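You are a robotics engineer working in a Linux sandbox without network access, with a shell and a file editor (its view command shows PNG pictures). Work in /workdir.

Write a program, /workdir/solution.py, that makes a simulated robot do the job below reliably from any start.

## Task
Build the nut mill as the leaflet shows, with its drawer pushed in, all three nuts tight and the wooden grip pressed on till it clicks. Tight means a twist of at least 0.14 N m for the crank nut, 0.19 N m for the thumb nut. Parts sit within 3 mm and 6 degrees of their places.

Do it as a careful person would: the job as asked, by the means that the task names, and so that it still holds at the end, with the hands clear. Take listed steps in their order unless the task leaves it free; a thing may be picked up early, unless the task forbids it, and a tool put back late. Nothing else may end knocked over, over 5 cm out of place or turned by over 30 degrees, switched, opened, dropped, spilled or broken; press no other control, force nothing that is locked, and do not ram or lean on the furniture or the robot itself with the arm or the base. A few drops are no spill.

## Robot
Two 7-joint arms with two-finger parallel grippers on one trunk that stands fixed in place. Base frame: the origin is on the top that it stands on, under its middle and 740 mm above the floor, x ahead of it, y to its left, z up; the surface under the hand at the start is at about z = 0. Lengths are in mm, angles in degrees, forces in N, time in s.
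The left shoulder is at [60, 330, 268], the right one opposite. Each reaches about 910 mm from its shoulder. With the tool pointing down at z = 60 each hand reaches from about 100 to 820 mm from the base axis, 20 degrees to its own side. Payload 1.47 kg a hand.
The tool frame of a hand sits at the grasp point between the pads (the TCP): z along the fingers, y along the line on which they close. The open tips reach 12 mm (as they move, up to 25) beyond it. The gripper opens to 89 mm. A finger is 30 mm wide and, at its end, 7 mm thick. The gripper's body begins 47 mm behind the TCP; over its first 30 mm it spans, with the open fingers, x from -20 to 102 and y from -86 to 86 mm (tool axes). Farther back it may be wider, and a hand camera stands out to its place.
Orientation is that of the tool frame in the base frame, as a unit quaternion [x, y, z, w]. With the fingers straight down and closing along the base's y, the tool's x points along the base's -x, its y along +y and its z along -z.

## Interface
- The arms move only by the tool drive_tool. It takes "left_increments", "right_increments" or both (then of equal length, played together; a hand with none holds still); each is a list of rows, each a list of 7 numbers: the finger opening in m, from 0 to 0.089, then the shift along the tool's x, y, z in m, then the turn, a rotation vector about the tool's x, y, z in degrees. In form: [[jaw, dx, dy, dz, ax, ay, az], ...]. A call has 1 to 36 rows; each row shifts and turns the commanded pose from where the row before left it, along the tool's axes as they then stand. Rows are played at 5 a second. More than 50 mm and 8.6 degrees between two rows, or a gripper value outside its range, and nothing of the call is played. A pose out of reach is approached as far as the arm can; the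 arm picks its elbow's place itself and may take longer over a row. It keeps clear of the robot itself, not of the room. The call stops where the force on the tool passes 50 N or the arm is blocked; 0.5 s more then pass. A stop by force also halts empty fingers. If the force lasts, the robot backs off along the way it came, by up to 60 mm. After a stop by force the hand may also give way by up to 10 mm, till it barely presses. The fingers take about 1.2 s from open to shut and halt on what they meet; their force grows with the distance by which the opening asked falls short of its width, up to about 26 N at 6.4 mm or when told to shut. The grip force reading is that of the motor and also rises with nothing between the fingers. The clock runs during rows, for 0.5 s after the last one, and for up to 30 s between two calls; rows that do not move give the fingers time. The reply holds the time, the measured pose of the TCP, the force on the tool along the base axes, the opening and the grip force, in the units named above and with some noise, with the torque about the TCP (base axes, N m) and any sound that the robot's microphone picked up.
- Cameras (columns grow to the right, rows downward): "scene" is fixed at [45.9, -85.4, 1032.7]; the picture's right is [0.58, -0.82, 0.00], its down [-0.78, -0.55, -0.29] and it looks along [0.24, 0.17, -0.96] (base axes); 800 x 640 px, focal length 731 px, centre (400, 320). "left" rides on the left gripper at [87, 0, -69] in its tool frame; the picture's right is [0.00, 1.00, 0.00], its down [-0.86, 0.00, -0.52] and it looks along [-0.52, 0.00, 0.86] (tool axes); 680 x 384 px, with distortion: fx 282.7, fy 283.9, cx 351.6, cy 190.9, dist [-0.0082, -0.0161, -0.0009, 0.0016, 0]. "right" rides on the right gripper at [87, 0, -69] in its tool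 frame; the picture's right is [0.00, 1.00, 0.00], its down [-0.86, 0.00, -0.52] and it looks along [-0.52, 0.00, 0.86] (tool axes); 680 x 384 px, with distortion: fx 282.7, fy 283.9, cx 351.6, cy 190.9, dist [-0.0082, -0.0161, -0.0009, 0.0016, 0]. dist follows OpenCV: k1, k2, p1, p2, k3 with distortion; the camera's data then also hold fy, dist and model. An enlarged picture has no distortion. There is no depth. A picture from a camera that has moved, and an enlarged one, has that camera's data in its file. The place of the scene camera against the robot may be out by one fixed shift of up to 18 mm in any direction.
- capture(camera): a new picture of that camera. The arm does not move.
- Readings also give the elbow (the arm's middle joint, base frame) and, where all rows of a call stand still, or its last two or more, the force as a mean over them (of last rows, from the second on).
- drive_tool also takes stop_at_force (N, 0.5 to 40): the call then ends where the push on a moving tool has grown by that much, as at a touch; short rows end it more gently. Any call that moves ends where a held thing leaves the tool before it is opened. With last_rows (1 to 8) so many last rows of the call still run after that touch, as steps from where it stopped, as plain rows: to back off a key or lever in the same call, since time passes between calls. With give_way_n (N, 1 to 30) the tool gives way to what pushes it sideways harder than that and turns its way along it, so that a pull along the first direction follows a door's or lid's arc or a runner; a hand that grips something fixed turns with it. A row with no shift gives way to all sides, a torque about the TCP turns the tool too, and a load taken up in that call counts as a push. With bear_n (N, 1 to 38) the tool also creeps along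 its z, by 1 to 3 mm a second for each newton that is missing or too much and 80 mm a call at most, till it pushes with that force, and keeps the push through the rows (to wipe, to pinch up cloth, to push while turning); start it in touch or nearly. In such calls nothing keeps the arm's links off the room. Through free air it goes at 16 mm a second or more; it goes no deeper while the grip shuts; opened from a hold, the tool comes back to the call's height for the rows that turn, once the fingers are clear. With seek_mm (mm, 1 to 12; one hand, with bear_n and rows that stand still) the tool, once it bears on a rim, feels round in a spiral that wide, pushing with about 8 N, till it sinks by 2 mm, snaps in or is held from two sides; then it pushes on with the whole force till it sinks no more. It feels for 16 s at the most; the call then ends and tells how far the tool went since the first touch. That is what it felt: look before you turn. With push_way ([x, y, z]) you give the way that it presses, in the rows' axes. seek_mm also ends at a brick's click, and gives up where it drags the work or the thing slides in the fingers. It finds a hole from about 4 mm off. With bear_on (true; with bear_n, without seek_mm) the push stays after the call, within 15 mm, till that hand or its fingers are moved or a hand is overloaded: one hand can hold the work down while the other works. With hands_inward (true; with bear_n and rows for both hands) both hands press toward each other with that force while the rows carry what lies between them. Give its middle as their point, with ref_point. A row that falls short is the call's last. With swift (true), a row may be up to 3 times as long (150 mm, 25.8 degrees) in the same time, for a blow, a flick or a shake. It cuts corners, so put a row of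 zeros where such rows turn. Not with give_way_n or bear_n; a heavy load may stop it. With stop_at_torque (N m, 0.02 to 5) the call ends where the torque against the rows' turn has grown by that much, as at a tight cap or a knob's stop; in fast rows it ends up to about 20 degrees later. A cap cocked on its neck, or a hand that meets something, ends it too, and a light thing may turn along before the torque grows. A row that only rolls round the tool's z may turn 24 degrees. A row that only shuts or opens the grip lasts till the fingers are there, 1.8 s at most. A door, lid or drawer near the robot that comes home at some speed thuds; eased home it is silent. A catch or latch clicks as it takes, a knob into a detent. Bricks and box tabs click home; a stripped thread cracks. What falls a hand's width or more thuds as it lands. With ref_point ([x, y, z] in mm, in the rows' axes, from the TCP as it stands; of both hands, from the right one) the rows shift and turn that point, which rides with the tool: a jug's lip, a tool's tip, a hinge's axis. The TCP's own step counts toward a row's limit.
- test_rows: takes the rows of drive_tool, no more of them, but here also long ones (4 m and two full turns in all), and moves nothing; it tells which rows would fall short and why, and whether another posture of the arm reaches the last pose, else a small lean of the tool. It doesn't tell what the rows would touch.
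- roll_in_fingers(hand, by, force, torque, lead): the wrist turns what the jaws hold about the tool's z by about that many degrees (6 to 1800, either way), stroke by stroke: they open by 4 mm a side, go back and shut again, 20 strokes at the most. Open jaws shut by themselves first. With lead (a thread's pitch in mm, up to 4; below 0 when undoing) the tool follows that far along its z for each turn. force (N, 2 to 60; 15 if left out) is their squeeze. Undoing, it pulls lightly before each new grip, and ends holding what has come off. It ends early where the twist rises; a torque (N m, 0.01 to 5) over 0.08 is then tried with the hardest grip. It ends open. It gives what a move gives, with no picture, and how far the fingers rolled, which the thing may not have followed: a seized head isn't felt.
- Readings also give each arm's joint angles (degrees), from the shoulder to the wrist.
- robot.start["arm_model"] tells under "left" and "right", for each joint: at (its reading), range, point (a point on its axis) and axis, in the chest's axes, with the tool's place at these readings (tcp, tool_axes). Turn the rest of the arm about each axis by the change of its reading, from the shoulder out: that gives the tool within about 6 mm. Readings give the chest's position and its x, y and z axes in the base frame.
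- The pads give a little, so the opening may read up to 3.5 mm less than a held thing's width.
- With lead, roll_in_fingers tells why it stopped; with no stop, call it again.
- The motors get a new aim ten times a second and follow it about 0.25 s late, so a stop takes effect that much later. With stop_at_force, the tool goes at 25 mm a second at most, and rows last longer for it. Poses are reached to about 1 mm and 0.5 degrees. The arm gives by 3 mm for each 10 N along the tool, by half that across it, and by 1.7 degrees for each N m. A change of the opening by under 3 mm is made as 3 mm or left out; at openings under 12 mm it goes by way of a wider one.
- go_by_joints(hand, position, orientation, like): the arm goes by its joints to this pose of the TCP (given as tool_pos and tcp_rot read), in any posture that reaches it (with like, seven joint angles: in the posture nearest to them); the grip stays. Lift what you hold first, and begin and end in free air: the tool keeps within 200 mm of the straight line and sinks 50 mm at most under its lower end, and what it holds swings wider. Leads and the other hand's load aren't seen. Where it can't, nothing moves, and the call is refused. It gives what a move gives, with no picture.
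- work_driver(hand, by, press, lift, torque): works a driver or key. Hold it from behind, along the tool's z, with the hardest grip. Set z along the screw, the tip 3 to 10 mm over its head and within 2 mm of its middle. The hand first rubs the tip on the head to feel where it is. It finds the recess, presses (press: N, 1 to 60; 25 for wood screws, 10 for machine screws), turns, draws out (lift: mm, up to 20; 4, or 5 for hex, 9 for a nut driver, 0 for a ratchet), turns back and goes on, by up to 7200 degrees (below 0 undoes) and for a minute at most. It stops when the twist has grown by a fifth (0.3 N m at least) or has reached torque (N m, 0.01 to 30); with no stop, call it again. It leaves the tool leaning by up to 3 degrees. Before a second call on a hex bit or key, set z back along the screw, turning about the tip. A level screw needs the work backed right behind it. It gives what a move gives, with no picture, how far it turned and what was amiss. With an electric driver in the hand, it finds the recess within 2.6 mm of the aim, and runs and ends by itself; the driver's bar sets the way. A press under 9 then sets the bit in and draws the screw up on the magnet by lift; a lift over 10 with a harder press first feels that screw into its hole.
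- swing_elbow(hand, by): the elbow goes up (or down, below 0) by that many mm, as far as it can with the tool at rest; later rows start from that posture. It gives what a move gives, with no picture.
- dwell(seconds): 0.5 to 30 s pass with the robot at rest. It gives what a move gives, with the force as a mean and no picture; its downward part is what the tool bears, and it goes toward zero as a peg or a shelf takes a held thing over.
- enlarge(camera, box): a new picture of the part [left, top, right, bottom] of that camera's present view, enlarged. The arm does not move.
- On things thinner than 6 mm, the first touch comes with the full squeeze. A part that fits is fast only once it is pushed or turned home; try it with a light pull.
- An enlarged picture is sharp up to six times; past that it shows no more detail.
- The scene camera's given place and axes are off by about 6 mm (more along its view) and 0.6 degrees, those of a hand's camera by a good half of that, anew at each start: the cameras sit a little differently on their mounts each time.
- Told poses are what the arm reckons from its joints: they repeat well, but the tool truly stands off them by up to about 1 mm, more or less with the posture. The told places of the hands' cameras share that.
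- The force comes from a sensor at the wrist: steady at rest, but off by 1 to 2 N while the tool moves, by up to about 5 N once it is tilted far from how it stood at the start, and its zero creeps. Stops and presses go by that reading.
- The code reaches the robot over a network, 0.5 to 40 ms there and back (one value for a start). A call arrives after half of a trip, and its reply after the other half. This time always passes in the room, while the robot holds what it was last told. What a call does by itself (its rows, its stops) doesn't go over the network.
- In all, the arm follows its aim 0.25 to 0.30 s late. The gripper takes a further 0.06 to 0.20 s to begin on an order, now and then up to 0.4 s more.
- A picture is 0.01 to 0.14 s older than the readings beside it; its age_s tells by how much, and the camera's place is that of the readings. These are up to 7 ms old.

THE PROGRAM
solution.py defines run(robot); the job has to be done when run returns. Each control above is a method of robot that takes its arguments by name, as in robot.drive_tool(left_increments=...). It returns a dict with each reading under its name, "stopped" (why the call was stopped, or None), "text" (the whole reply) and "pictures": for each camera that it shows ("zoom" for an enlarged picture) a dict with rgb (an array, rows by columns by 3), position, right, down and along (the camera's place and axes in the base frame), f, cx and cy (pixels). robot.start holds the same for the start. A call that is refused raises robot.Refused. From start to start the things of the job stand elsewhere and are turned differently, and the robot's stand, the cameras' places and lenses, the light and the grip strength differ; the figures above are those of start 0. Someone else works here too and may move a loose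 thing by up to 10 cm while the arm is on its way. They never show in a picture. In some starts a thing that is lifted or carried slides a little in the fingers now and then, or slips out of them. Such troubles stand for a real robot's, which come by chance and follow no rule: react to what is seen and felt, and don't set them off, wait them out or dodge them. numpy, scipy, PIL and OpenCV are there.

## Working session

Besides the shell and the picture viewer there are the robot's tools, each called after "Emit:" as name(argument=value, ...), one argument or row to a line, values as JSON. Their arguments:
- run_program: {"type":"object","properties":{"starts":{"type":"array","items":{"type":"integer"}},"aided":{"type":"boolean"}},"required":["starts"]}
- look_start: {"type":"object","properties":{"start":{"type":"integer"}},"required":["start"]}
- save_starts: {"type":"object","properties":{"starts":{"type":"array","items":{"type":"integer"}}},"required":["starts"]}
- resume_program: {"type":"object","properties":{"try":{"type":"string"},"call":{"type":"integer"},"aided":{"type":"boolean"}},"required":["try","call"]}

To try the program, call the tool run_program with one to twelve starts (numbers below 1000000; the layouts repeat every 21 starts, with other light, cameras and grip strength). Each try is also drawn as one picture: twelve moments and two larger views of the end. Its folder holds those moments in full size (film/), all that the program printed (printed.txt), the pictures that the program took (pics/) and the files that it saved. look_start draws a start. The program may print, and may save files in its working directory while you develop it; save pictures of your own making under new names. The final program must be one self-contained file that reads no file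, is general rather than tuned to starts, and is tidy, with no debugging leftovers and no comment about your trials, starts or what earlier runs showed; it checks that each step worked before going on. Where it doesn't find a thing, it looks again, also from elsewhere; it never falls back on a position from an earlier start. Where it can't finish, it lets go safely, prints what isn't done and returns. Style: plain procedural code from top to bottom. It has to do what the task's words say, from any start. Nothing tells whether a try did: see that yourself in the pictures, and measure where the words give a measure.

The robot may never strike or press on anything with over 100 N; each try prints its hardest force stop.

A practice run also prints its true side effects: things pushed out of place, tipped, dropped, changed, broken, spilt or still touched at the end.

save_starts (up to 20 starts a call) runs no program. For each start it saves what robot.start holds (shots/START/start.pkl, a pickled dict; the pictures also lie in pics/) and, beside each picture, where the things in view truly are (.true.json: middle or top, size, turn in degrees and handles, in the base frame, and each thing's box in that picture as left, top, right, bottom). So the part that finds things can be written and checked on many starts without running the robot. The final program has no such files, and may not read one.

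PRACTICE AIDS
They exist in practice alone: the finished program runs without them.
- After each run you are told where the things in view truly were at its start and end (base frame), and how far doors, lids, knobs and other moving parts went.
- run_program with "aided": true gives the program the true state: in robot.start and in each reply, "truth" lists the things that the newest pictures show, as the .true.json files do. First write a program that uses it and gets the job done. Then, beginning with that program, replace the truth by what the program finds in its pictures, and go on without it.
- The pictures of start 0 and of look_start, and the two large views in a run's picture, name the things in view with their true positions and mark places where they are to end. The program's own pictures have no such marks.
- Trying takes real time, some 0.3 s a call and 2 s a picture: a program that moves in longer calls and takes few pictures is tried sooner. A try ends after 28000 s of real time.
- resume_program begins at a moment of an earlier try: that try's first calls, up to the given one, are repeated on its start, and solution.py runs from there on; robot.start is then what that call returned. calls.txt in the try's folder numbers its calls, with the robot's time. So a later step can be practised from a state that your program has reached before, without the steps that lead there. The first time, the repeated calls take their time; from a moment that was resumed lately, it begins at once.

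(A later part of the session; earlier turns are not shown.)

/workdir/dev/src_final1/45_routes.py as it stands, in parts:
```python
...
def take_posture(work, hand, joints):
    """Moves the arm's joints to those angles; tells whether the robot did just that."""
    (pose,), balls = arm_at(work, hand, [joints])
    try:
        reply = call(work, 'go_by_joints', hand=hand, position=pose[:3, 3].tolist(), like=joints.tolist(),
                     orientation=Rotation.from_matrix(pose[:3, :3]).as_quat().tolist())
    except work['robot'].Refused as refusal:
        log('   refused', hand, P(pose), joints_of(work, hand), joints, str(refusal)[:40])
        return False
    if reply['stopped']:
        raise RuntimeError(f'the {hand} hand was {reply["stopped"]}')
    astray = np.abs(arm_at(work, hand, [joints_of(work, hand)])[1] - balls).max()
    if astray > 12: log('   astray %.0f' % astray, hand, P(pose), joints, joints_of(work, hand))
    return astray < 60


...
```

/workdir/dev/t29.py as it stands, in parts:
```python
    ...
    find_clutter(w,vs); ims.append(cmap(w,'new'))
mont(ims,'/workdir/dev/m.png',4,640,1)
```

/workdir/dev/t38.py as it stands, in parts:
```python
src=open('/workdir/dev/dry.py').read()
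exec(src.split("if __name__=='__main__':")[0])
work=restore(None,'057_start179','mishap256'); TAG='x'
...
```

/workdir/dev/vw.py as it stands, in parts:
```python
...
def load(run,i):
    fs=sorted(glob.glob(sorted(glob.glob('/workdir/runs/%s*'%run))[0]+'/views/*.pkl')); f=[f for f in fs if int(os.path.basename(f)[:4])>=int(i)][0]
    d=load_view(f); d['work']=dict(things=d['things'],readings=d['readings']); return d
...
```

View /workdir/runs/058_start189/film.png

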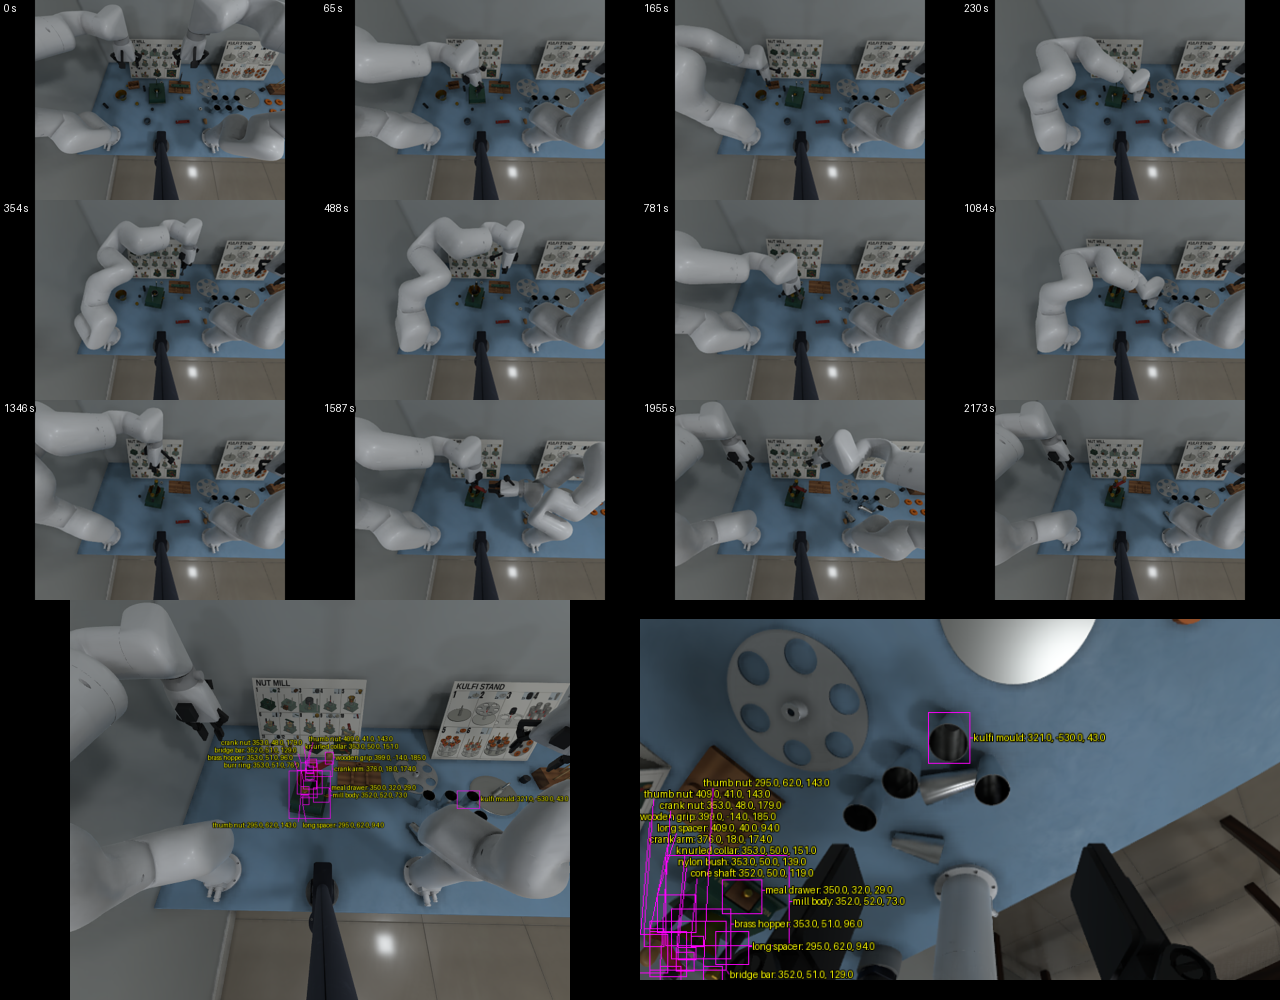

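View /workdir/runs/058_start209/film.png

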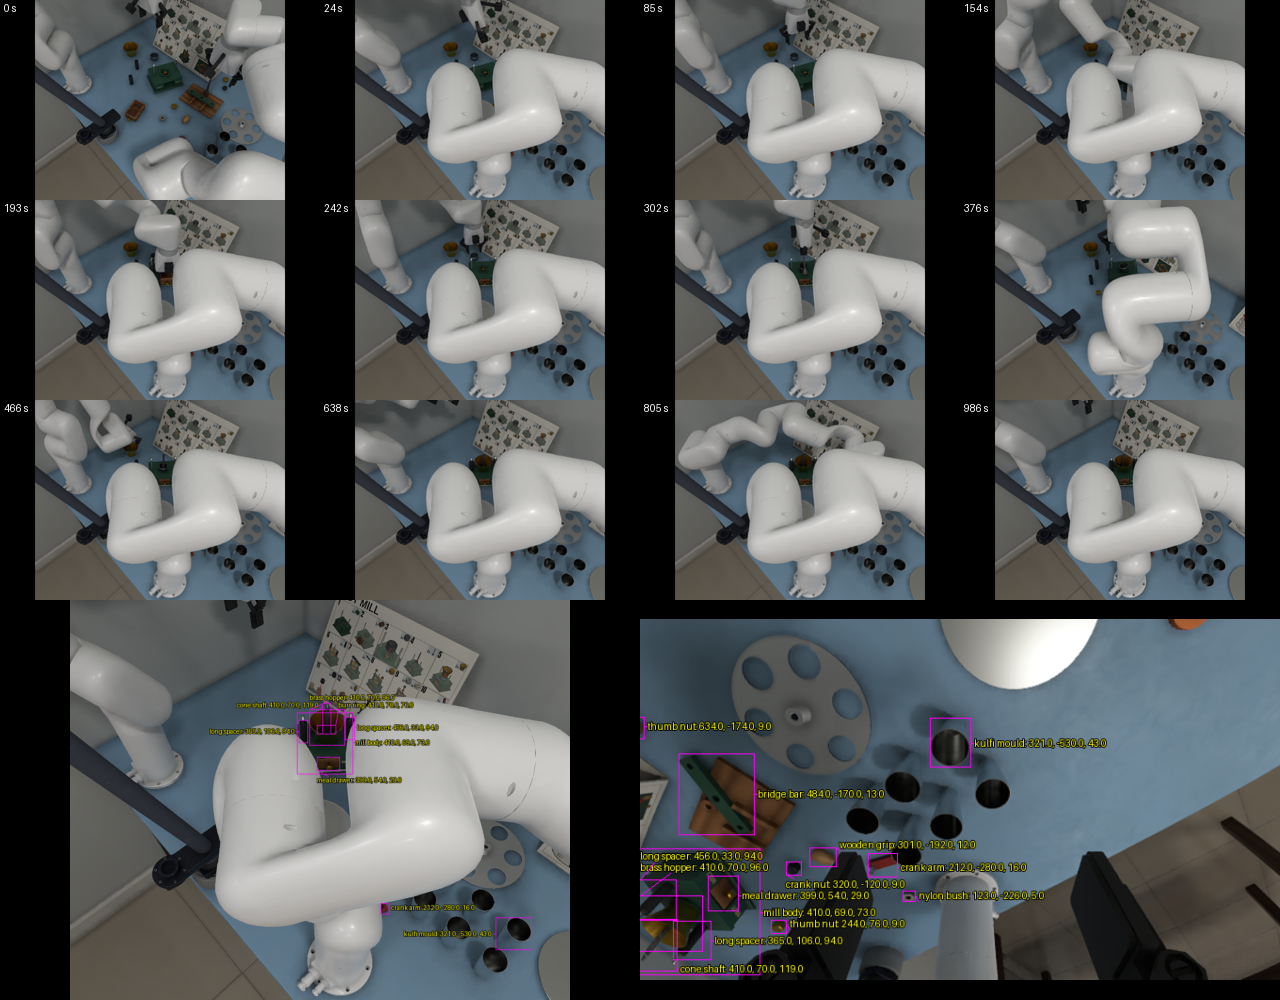

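```bash
cd /workdir; cat > dev/pv.py <<'E'
"""pv.py run t0 t1 cols width [max] : montage of the harness pictures between two robot times"""
import sys,glob,os,json,cv2,numpy as np
run,t0,t1,cols,w=sys.argv[1],float(sys.argv[2]),float(sys.argv[3]),int(sys.argv[4]),int(sys.argv[5]); mx=int(sys.argv[6]) if len(sys.argv)>6 else 20
T={int(l.split()[0]):float(l.split()[1]) for l in open(f'/workdir/runs/{run}/calls.txt') if l.split()[0].isdigit()}
fs=sorted(glob.glob(f'/workdir/runs/{run}/pics/*_zoom.png'),key=lambda f:int(os.path.basename(f).split('_')[0]))
out=[];last=None
for f in fs:
    i=int(os.path.basename(f).split('_')[0]); t=T.get(i,-1)
    if t0<=t<=t1:
        j=json.load(open(f[:-3]+'json')); key=str(np.round(j['position']))
        if key==last: continue
        last=key; out.append((i,t,f,j))
print(len(out)); out=out[::max(1,-(-len(out)//mx))]
ims=[]
for i,t,f,j in out:
    im=cv2.imread(f); im=cv2.resize(im,(w,int(w*0.565))); im=np.clip(im*1.5,0,255).astype(np.uint8)
    cv2.putText(im,f'{i} t{t:.0f} '+' '.join('%.0f'%v for v in j['position']),(4,16),0,.5,(0,255,255),1); ims.append(im)
while len(ims)%cols: ims.append(ims[0]*0)
cv2.imwrite('/workdir/dev/m.png',np.vstack([np.hstack(ims[k:k+cols]) for k in range(0,len(ims),cols)]))
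E
awk '$2>1790 && $2<1865' runs/058_start189/calls.txt | tr '\n' ';' | cut -c1-2500; echo; cat runs/058_start189/pics/996_zoom.json | cut -c1-600; python dev/pv.py 058_start189 1800 1990 5 400 30
```

```text
1055 1798.5 s roll_in_fingers;1056 1803.1 s drive_tool;1057 1815.7 s roll_in_fingers;1058 1815.7 s enlarge;1059 1817.3 s drive_tool;1060 1818.8 s drive_tool;1061 1820.2 s drive_tool;1062 1821.6 s drive_tool;1063 1823.6 s go_by_joints;1064 1824.9 s go_by_joints;1065 1826.2 s go_by_joints;1066 1827.4 s go_by_joints;1067 1828.7 s go_by_joints;1068 1830.1 s go_by_joints;1069 1831.5 s go_by_joints;1070 1832.8 s go_by_joints;1071 1834.3 s go_by_joints;1072 1836.5 s go_by_joints;1073 1836.5 s enlarge;1074 1849.2 s go_by_joints;1075 1850.5 s go_by_joints;1076 1852.5 s go_by_joints;1077 1853.9 s go_by_joints;1078 1855.9 s drive_tool;1079 1855.9 s test_rows;1080 1855.9 s enlarge;1081 1857.2 s drive_tool;1082 1858.2 s drive_tool;1083 1859.8 s drive_tool;1084 1864.4 s drive_tool;

{"position": [172.2, -217.3, 148.6], "right": [-0.9963, -0.0865, 0.0038], "down": [-0.0719, 0.8497, 0.5223], "along": [-0.0485, 0.5201, -0.8527], "f": 364.9, "cx": 351.7, "cy": 234.2, "age_s": 0.104}
16
```

View /workdir/dev/m.png

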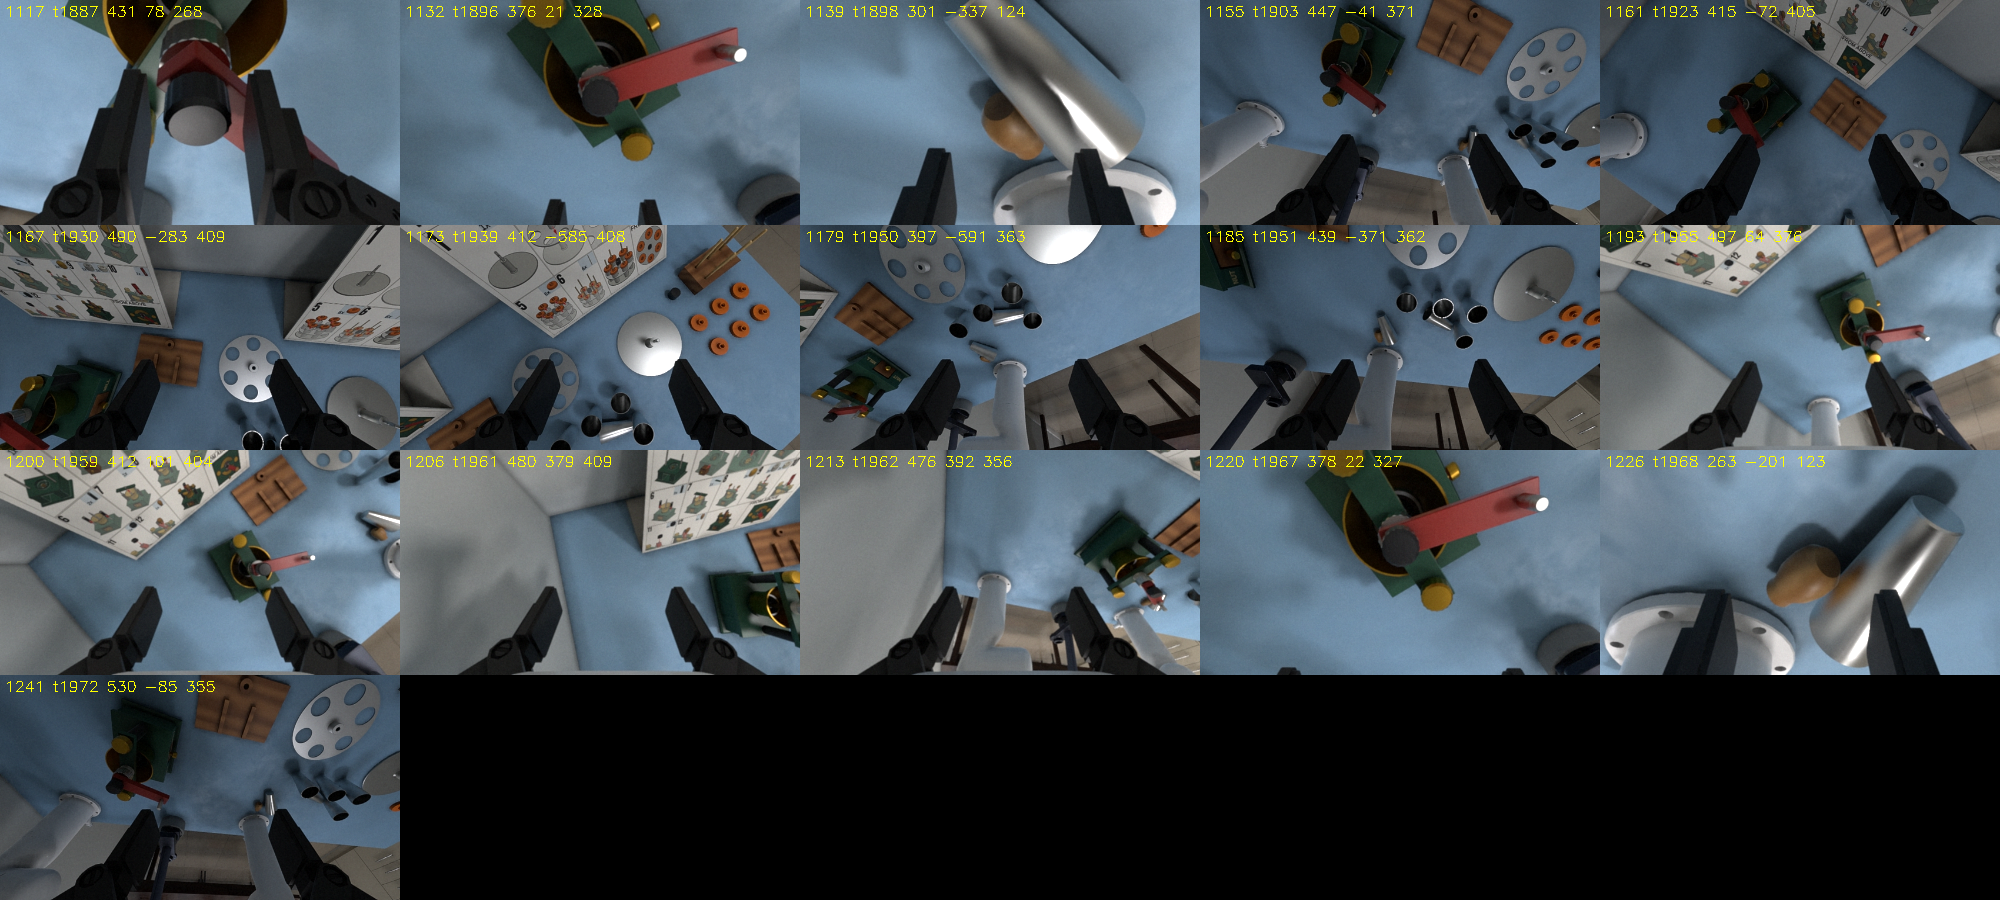

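```bash
cd /workdir; cat > dev/pv.py <<'E'
"""pv.py run t0 t1 cols width [max] [filter] : montage of the harness pictures between two robot times"""
import sys,glob,os,json,cv2,numpy as np
def pics(run):
    C=[(int(l.split()[0]),float(l.split()[1])) for l in open(f'/workdir/runs/{run}/calls.txt') if l.split()[-1]=='enlarge']
    fs=sorted(glob.glob(f'/workdir/runs/{run}/pics/*_zoom.png'),key=lambda f:int(os.path.basename(f).split('_')[0]))
    assert len(C)==len(fs),(len(C),len(fs))
    return [(i,t,f,json.load(open(f[:-3]+'json'))) for (i,t),f in zip(C,fs)]
if __name__=='__main__':
    run,t0,t1,cols,w=sys.argv[1],float(sys.argv[2]),float(sys.argv[3]),int(sys.argv[4]),int(sys.argv[5]); mx=int(sys.argv[6]) if len(sys.argv)>6 else 20
    flt=sys.argv[7] if len(sys.argv)>7 else 'True'
    out=[];last=None
    for i,t,f,j in pics(run):
        x,y,z=j['position']; key=str(np.round(j['position']))
        if t0<=t<=t1 and key!=last and eval(flt): out.append((i,t,f,j))
        last=key
    print(len(out)); out=out[::max(1,-(-len(out)//mx))]
    ims=[]
    for i,t,f,j in out:
        im=cv2.imread(f); im=cv2.resize(im,(w,int(w*0.565))); im=np.clip(im*1.5,0,255).astype(np.uint8)
        cv2.putText(im,f'{i} t{t:.0f} '+' '.join('%.0f'%v for v in j['position']),(4,16),0,.5,(0,255,255),1); ims.append(im)
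    while len(ims)%cols: ims.append(ims[0]*0)
    cv2.imwrite('/workdir/dev/m.png',np.vstack([np.hstack(ims[k:k+cols]) for k in range(0,len(ims),cols)]))
E
python dev/pv.py 058_start189 0 1860 5 400 30 "(-400<y<-335 and z>300) or (y<-120 and z<250)"
```

```text
26
```

View /workdir/dev/m.png

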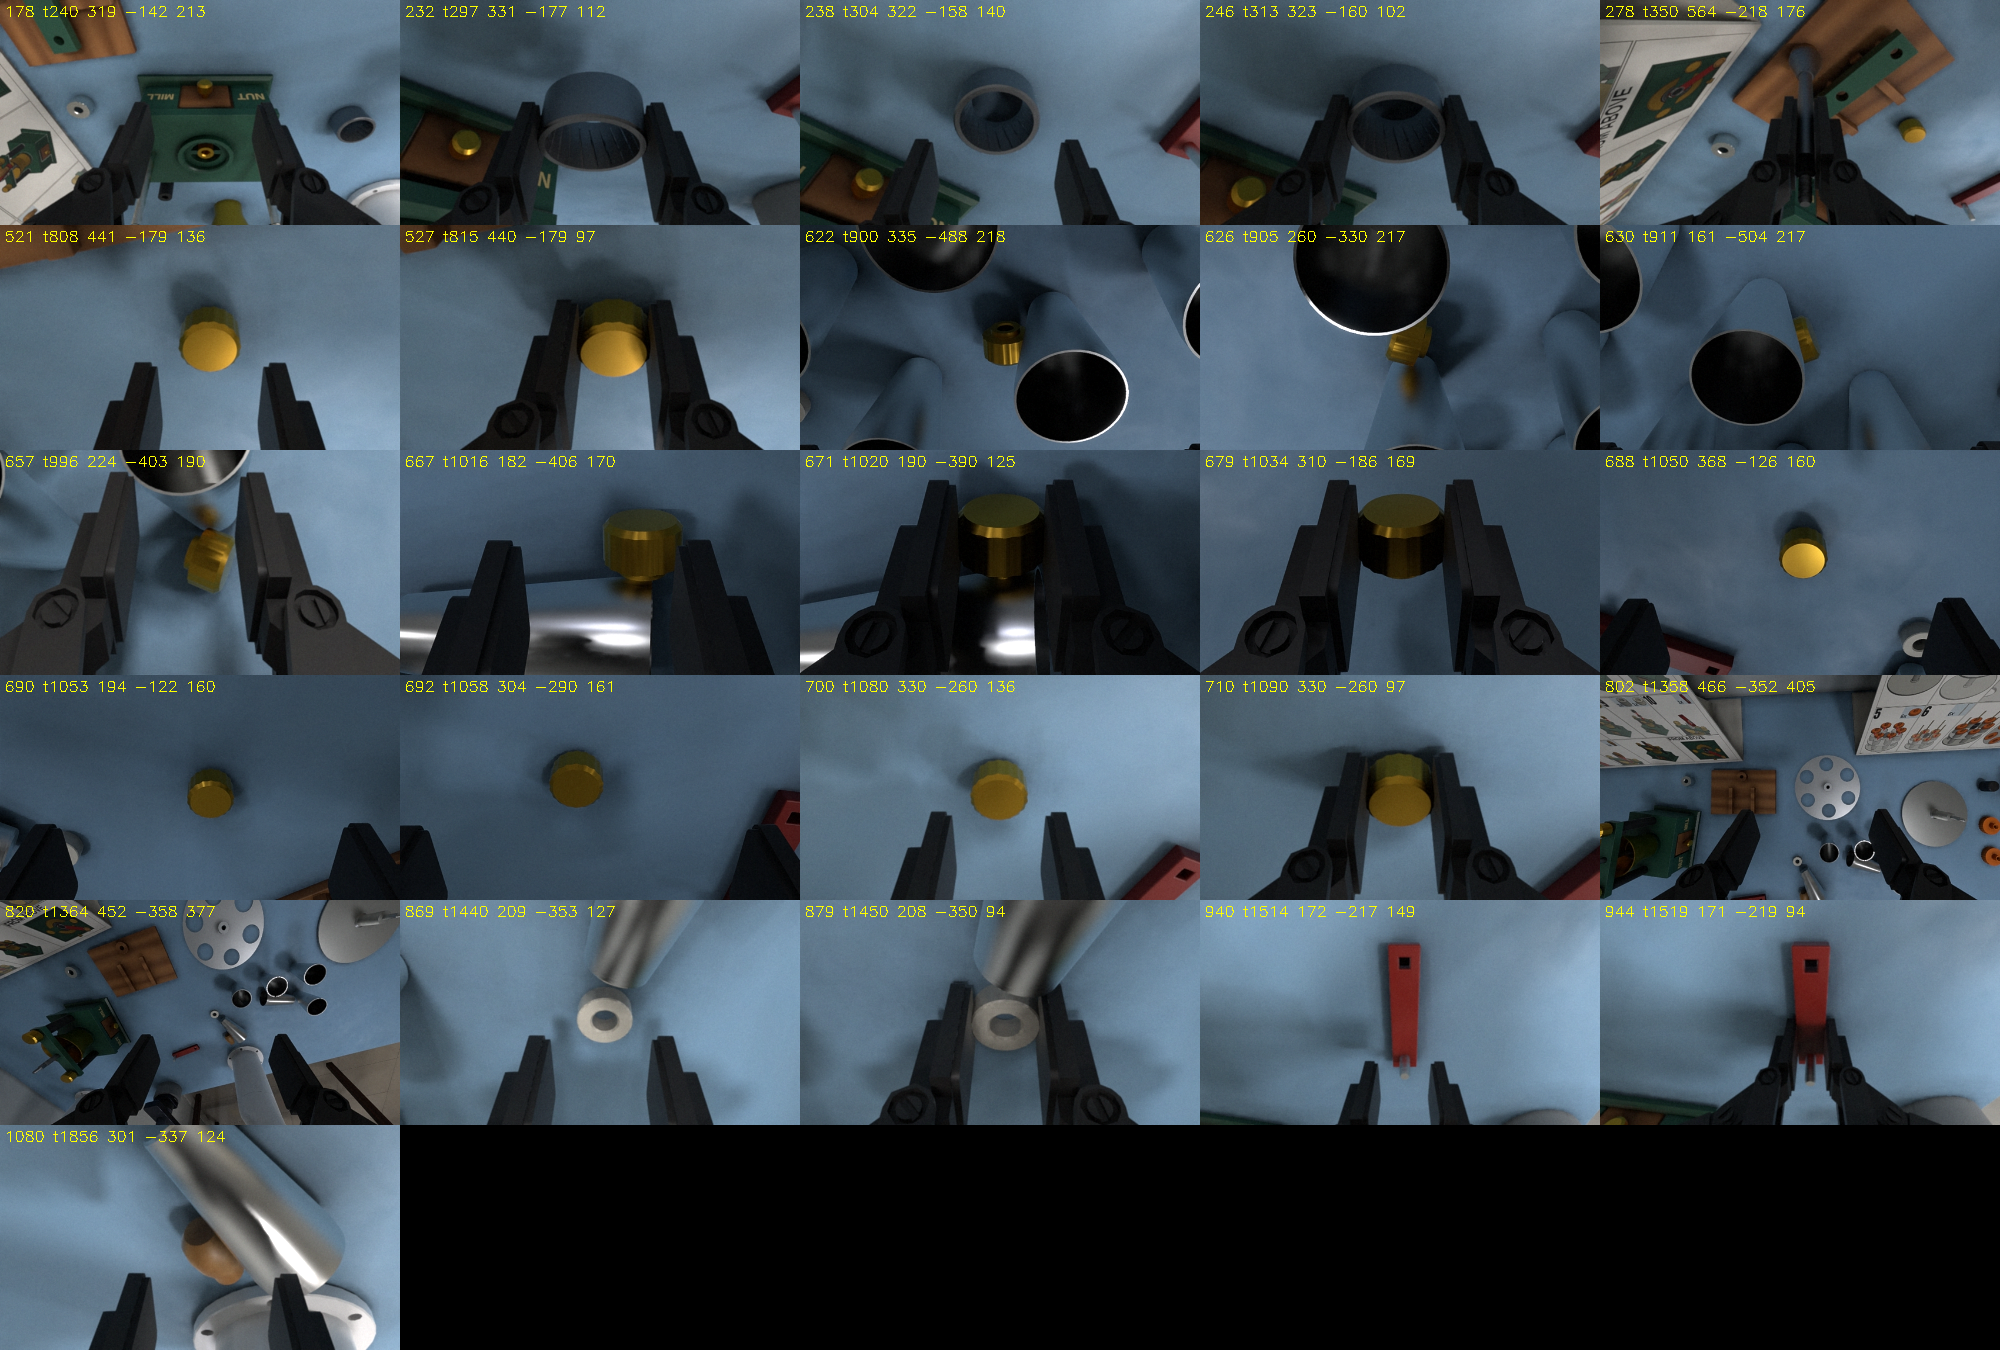

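```bash
cd /workdir; sed -n '/^def unexplained/,$p' src/55_finding.py | sed -n '1,40p'; echo ...; sed -n '/^def find_clutter/,$p' src/55_finding.py
```

```text
def unexplained(work, view, margin=2.5, but=()):
    """Colours of the pixels that no known thing, but for the named ones, accounts for; the rest is -1."""
    known = [(shape_of(name), pose_of(work, name)) for name in work['things'] if name not in but]
    return np.where(silhouette(view, view['screens'] + known, margin), -1, colours(view).astype(np.int8))


def relief(work):
    """A view from far above that has the heights of the low things for its picture."""
    view = {'pose': pose_at((400, 0, 1e6), tool_axes(0)), 'f': 5e5, 'centre': np.array([300, 600]), 'rgb': np.zeros((1200, 600))}
    for name in work['things']:
        for solid in shape_of(name)['solids']:
            piece = shape([solid]), pose_of(work, name)
            top = extent(*piece)[1][2]
            if top < (65 if name in ('body', 'mast') else 100):
                view['rgb'] = np.maximum(view['rgb'], top * silhouette(view, [piece], -2))
    return view


def grounds_for(kind):
    """The things on which such a part would stand out by its colour."""
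    return [name for name in ('body', 'board', 'bar', 'drawer') if COLOURS_OF[name] != COLOURS_OF[kind]]


def grounded(ground, form, pose, shifts):
    """The level shifts, each with the rise that has the shape rest on the relief."""
    skin = carry(pose, surface(form)[::len(surface(form)) // 150 + 1])[:, None] + shifts
    rises = (pick_out(ground, ground['rgb'], skin, 0) - skin[..., 2]).max(0).clip(-carry(pose, surface(form))[:, 2].min())
    return shifts + np.outer(rises, UP)


def likely_places(kind, cells, views, images, count, compact=False):
    """The cells that show the kind's colour in most views; if compact, in a patch no wider than its foot."""
    hits, seen = np.zeros((2, *cells.shape[:2]), np.float32)
    for view, image in zip(views, images):
        colour = pick_out(view, image, cells, -1)
        hits += np.isin(colour, COLOURS_OF[kind])
        seen += colour >= 0
    size = np.mean((SHAPES[kind]['high'] - SHAPES[kind]['low'])[:2]) / CELL
    share = (hits / (seen + 0.5)) ** 2
    heat = cv2.GaussianBlur(share, (0, 0), 0.3 * size) - cv2.GaussianBlur(share, (0, 0), 0.8 * size)
...
def find_clutter(work, views):
    """Points on whatever else stands on the table: what several views show in front of it, and none as bare."""
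    (x0, y0), (x1, y1) = work['table']
    top, images = shape([block(x0 + 15, x1 - 15, y0 + 15, y1 - 15, 0, 0)]), []
    for view in views:
        rows, columns = np.indices(view['rgb'].shape[:2])[:, ::4, ::4]
        inside = buried(top, onto_level(view, np.dstack([columns, rows])).reshape(-1, 3), -0.1).reshape(rows.shape)
        shadows = (colours(view) == DARK) & (unexplained(work, dict(view, screens=[]), 14) < 0)
        images.append((unexplained(work, view, 4) > TABLE) & ~shadows & (cv2.resize(np.uint8(inside), view['rgb'].shape[1::-1]) > 0))
    cells = level_cells(*work['table'])
    height = np.zeros(cells.shape[:2], np.float32)
    for z in range(3, 125, 8):
        votes, spots = np.zeros(height.size), np.arange(height.size)
        for view, image in zip(views, images):
            points = cells.reshape(-1, 3)[spots] + (0, 0, z)
            votes[spots] += pick_out(view, image, points, False)
            bare = pick_out(view, colours(view), points, -1) == TABLE
            votes[spots[bare]], spots = 0, spots[~bare]
        solid = cv2.morphologyEx(np.uint8(votes >= (2 if z < 90 else 3)).reshape(height.shape), cv2.MORPH_OPEN, np.ones((2, 2)))
        height[solid > 0] = z + 5
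    work['height'] = height
    lowest = cv2.erode(height, np.ones((3, 3)))
    work['clutter'] = np.array([(*cells[i, j, :2], z, 4) for i, j in np.argwhere(height)
                                for z in np.arange(height[i, j], lowest[i, j] - 1, -8)]).reshape(-1, 4)
```

```bash
cd /workdir; awk '$2>812 && $2<852' runs/058_start189/calls.txt | tr '\n' ';' | cut -c1-2500; echo; python dev/pv.py 058_start189 812 850 4 500 12; cp dev/m.png dev/m1.png; awk '$2>1525 && $2<1567' runs/058_start208/calls.txt | tr '\n' ';' | cut -c1-2500; python dev/pv.py 058_start208 1500 1600 4 500 12; cp dev/m.png dev/m2.png;  python dev/pv.py 058_start209 585 830 5 400 15 "z<300 or (-130<y<-50)"; cp dev/m.png dev/m3.png
```

```text
524 812.4 s drive_tool;525 813.4 s drive_tool;526 814.8 s drive_tool;527 814.8 s enlarge;528 816.2 s drive_tool;529 818.6 s go_by_joints;530 820.3 s go_by_joints;531 820.3 s test_rows;532 820.3 s enlarge;533 821.4 s go_by_joints;534 821.4 s test_rows;535 821.4 s enlarge;536 822.8 s drive_tool;537 823.8 s drive_tool;538 824.7 s drive_tool;539 825.6 s drive_tool;540 826.6 s drive_tool;541 828.1 s drive_tool;542 836.1 s roll_in_fingers;543 840.6 s drive_tool;544 841.6 s drive_tool;545 842.5 s drive_tool;546 843.5 s drive_tool;547 846.1 s roll_in_fingers;548 846.1 s enlarge;549 847.9 s drive_tool;550 849.4 s drive_tool;

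4
869 1527.0 s go_by_joints;870 1528.1 s go_by_joints;871 1528.1 s enlarge;872 1538.9 s go_by_joints;873 1540.6 s go_by_joints;874 1542.5 s go_by_joints;875 1545.0 s go_by_joints;876 1547.2 s go_by_joints;877 1549.4 s go_by_joints;878 1549.4 s test_rows;879 1549.4 s enlarge;880 1550.7 s drive_tool;881 1552.8 s drive_tool;882 1554.4 s drive_tool;883 1554.4 s enlarge;884 1555.8 s drive_tool;885 1557.9 s go_by_joints;886 1560.9 s go_by_joints;887 1562.9 s go_by_joints;888 1566.9 s drive_tool;
18
16
```

View /workdir/dev/m1.png

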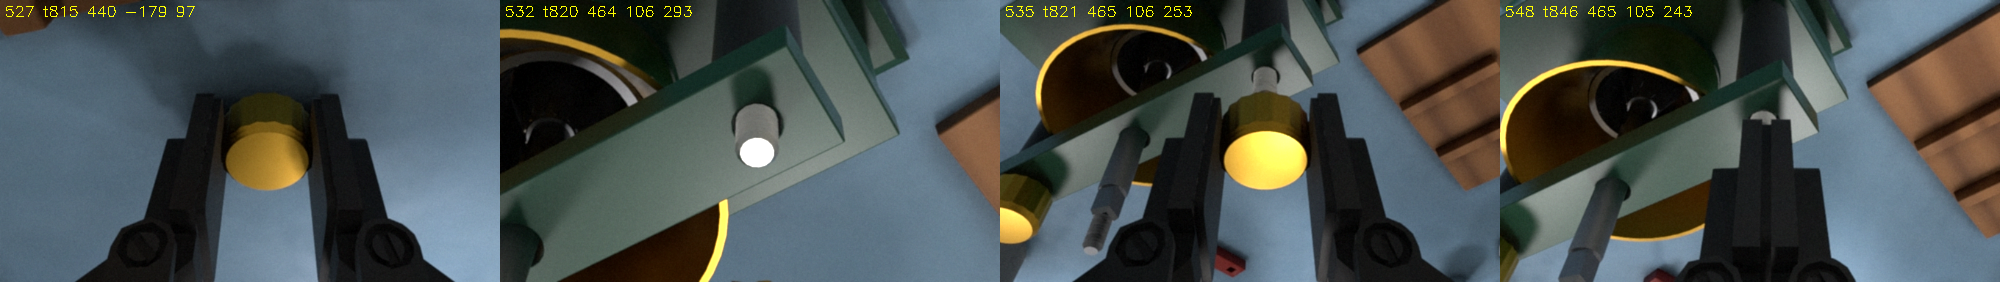

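View /workdir/dev/m2.png

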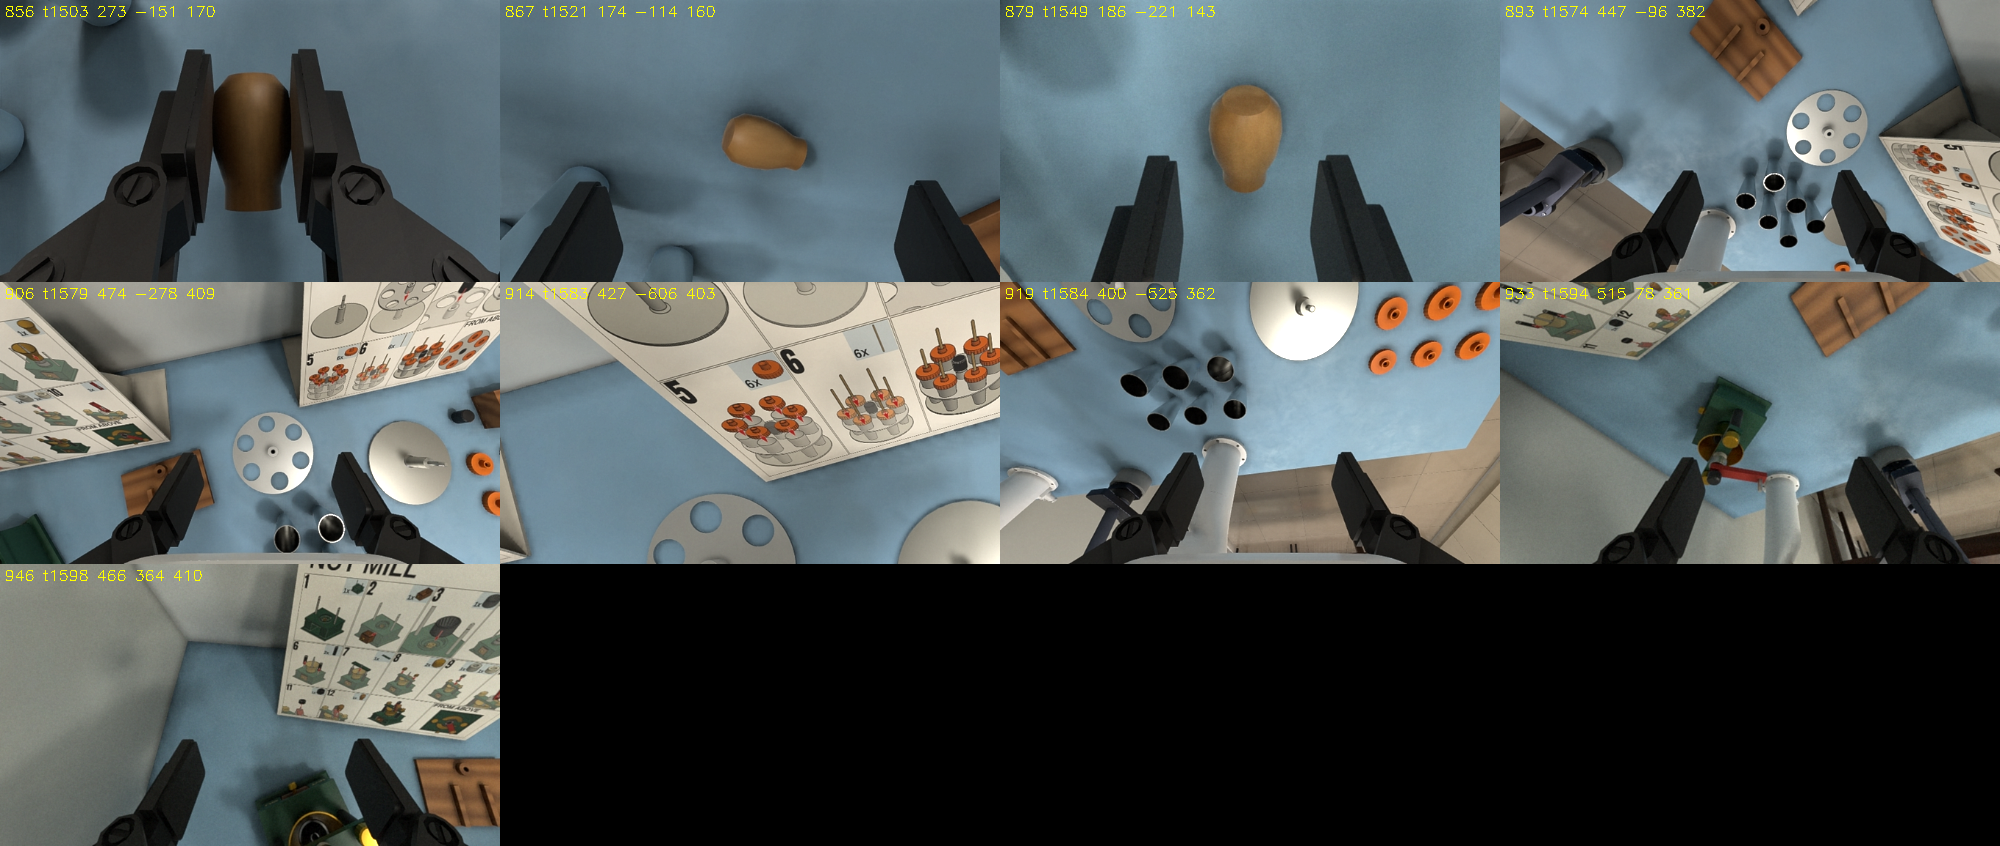

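View /workdir/dev/m3.png

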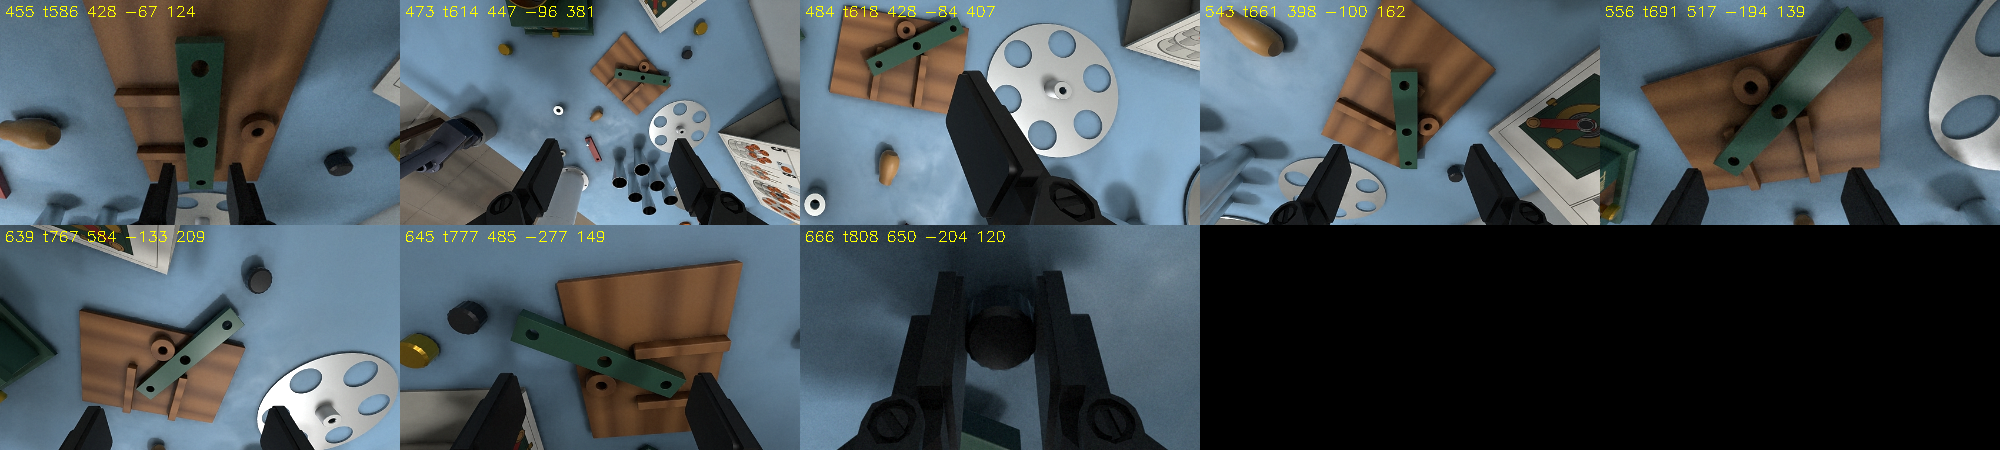

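```bash
cd /workdir; awk '($2>580 && $2<606) || ($2>688 && $2<705)' runs/058_start209/calls.txt | tr '\n' ';' | cut -c1-2500; echo; echo; cat runs/04[4-9]_start*/printed.txt runs/05[2478]_start*/printed.txt | grep "^At" | sed 's/At [0-9]* s: //' | sort | uniq -c | sort -rn; ls -d runs/04[45]_start* runs/05[2478]_start* | wc -l; grep -l "on its thread\|off its thread" runs/0[45]*/printed.txt
```

```text
450 581.9 s go_by_joints;451 584.0 s go_by_joints;452 585.1 s go_by_joints;453 586.2 s drive_tool;454 586.3 s test_rows;455 586.3 s enlarge;456 587.4 s drive_tool;457 589.0 s drive_tool;458 589.9 s drive_tool;459 590.9 s drive_tool;460 591.9 s drive_tool;461 592.8 s drive_tool;462 593.8 s drive_tool;463 595.1 s drive_tool;464 595.1 s enlarge;465 596.6 s drive_tool;466 600.9 s go_by_joints;467 602.0 s go_by_joints;553 688.7 s go_by_joints;554 690.9 s go_by_joints;555 691.0 s test_rows;556 691.0 s enlarge;557 692.1 s drive_tool;558 693.0 s drive_tool;559 694.0 s drive_tool;560 694.9 s drive_tool;561 695.9 s drive_tool;562 697.5 s drive_tool;563 698.4 s drive_tool;564 700.6 s drive_tool;565 704.5 s drive_tool;


     10 no hand can take the collar.
      7 the collar has slipped out of the left hand.
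      6 there is no way back for the left hand.
      6 the grip is not to be seen.
      5 the thumb nut 1 is not to be seen.
      5 the ring is not to be seen.
      5 the left hand was stopped (left hand): the arm was blocked (forearm on something outside); the commanded pose is now the measured one.
      5 the drawer has slipped out of the left hand.
      5 the bar has slipped out of the left hand.
      5 no hand can take the bar.
      4 the thumb nut 2 is not to be seen.
      4 the thumb nut 2 has slipped out of the left hand.
      4 the hopper has slipped out of the left hand.
      4 the crank is not to be seen.
      4 the crank cannot be held.
      4 'NoneType' object is not subscriptable.
      3 the thumb nut 1 is not where it was.
      3 the ring is not where it was.
      3 the hopper is not where it was.
      3 the grip has slipped out of the left hand.
      3 the drawer is not where it was.
      3 the crank is not where it was.
      3 the crank has slipped out of the left hand.
      3 the crank does not stay where it is turned to.
      2 there is no place to work on the mill.
      2 the thumb nut 2 is not where it was.
      2 the thumb nut 2 is not seen on its thread.
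      2 the spacer 2 has slipped out of the left hand.
      2 the ring has slipped out of the left hand.
      2 the left hand was stopped (left hand): the arm was blocked; the commanded pose is now the measured one.
      2 the crank stands too high.
      2 the bush has slipped out of the left hand.
      2 something is in the way of the fingers at the grip.
      2 something is in the way of the fingers at the collar.
      2 no hand can take the thumb nut 2.
      1 unsupported operand type(s) for -: 'NoneType' and 'float'.
      1 the thumb nut 2 does not get down and tight.
      1 the thumb nut 1 is not seen on its thread.
      1 the thumb nut 1 has slipped out of the left hand.
      1 the shaft does not get down to the table.
      1 the hopper stands too high.
      1 the grip does not click.
      1 the crank nut is not where it was.
      1 the crank nut is not to be seen.
      1 the crank nut has slipped out of the left hand.
      1 the crank nut does not get down and tight.
      1 the collar is not where it was.
      1 the bush is not where it was.
      1 the body is not where it was.
      1 something is in the way of the fingers at the crank.
      1 no hand can take the bush.
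64
runs/040_start45/printed.txt
runs/044_start100/printed.txt
runs/054_start161/printed.txt
runs/058_start189/printed.txt
```

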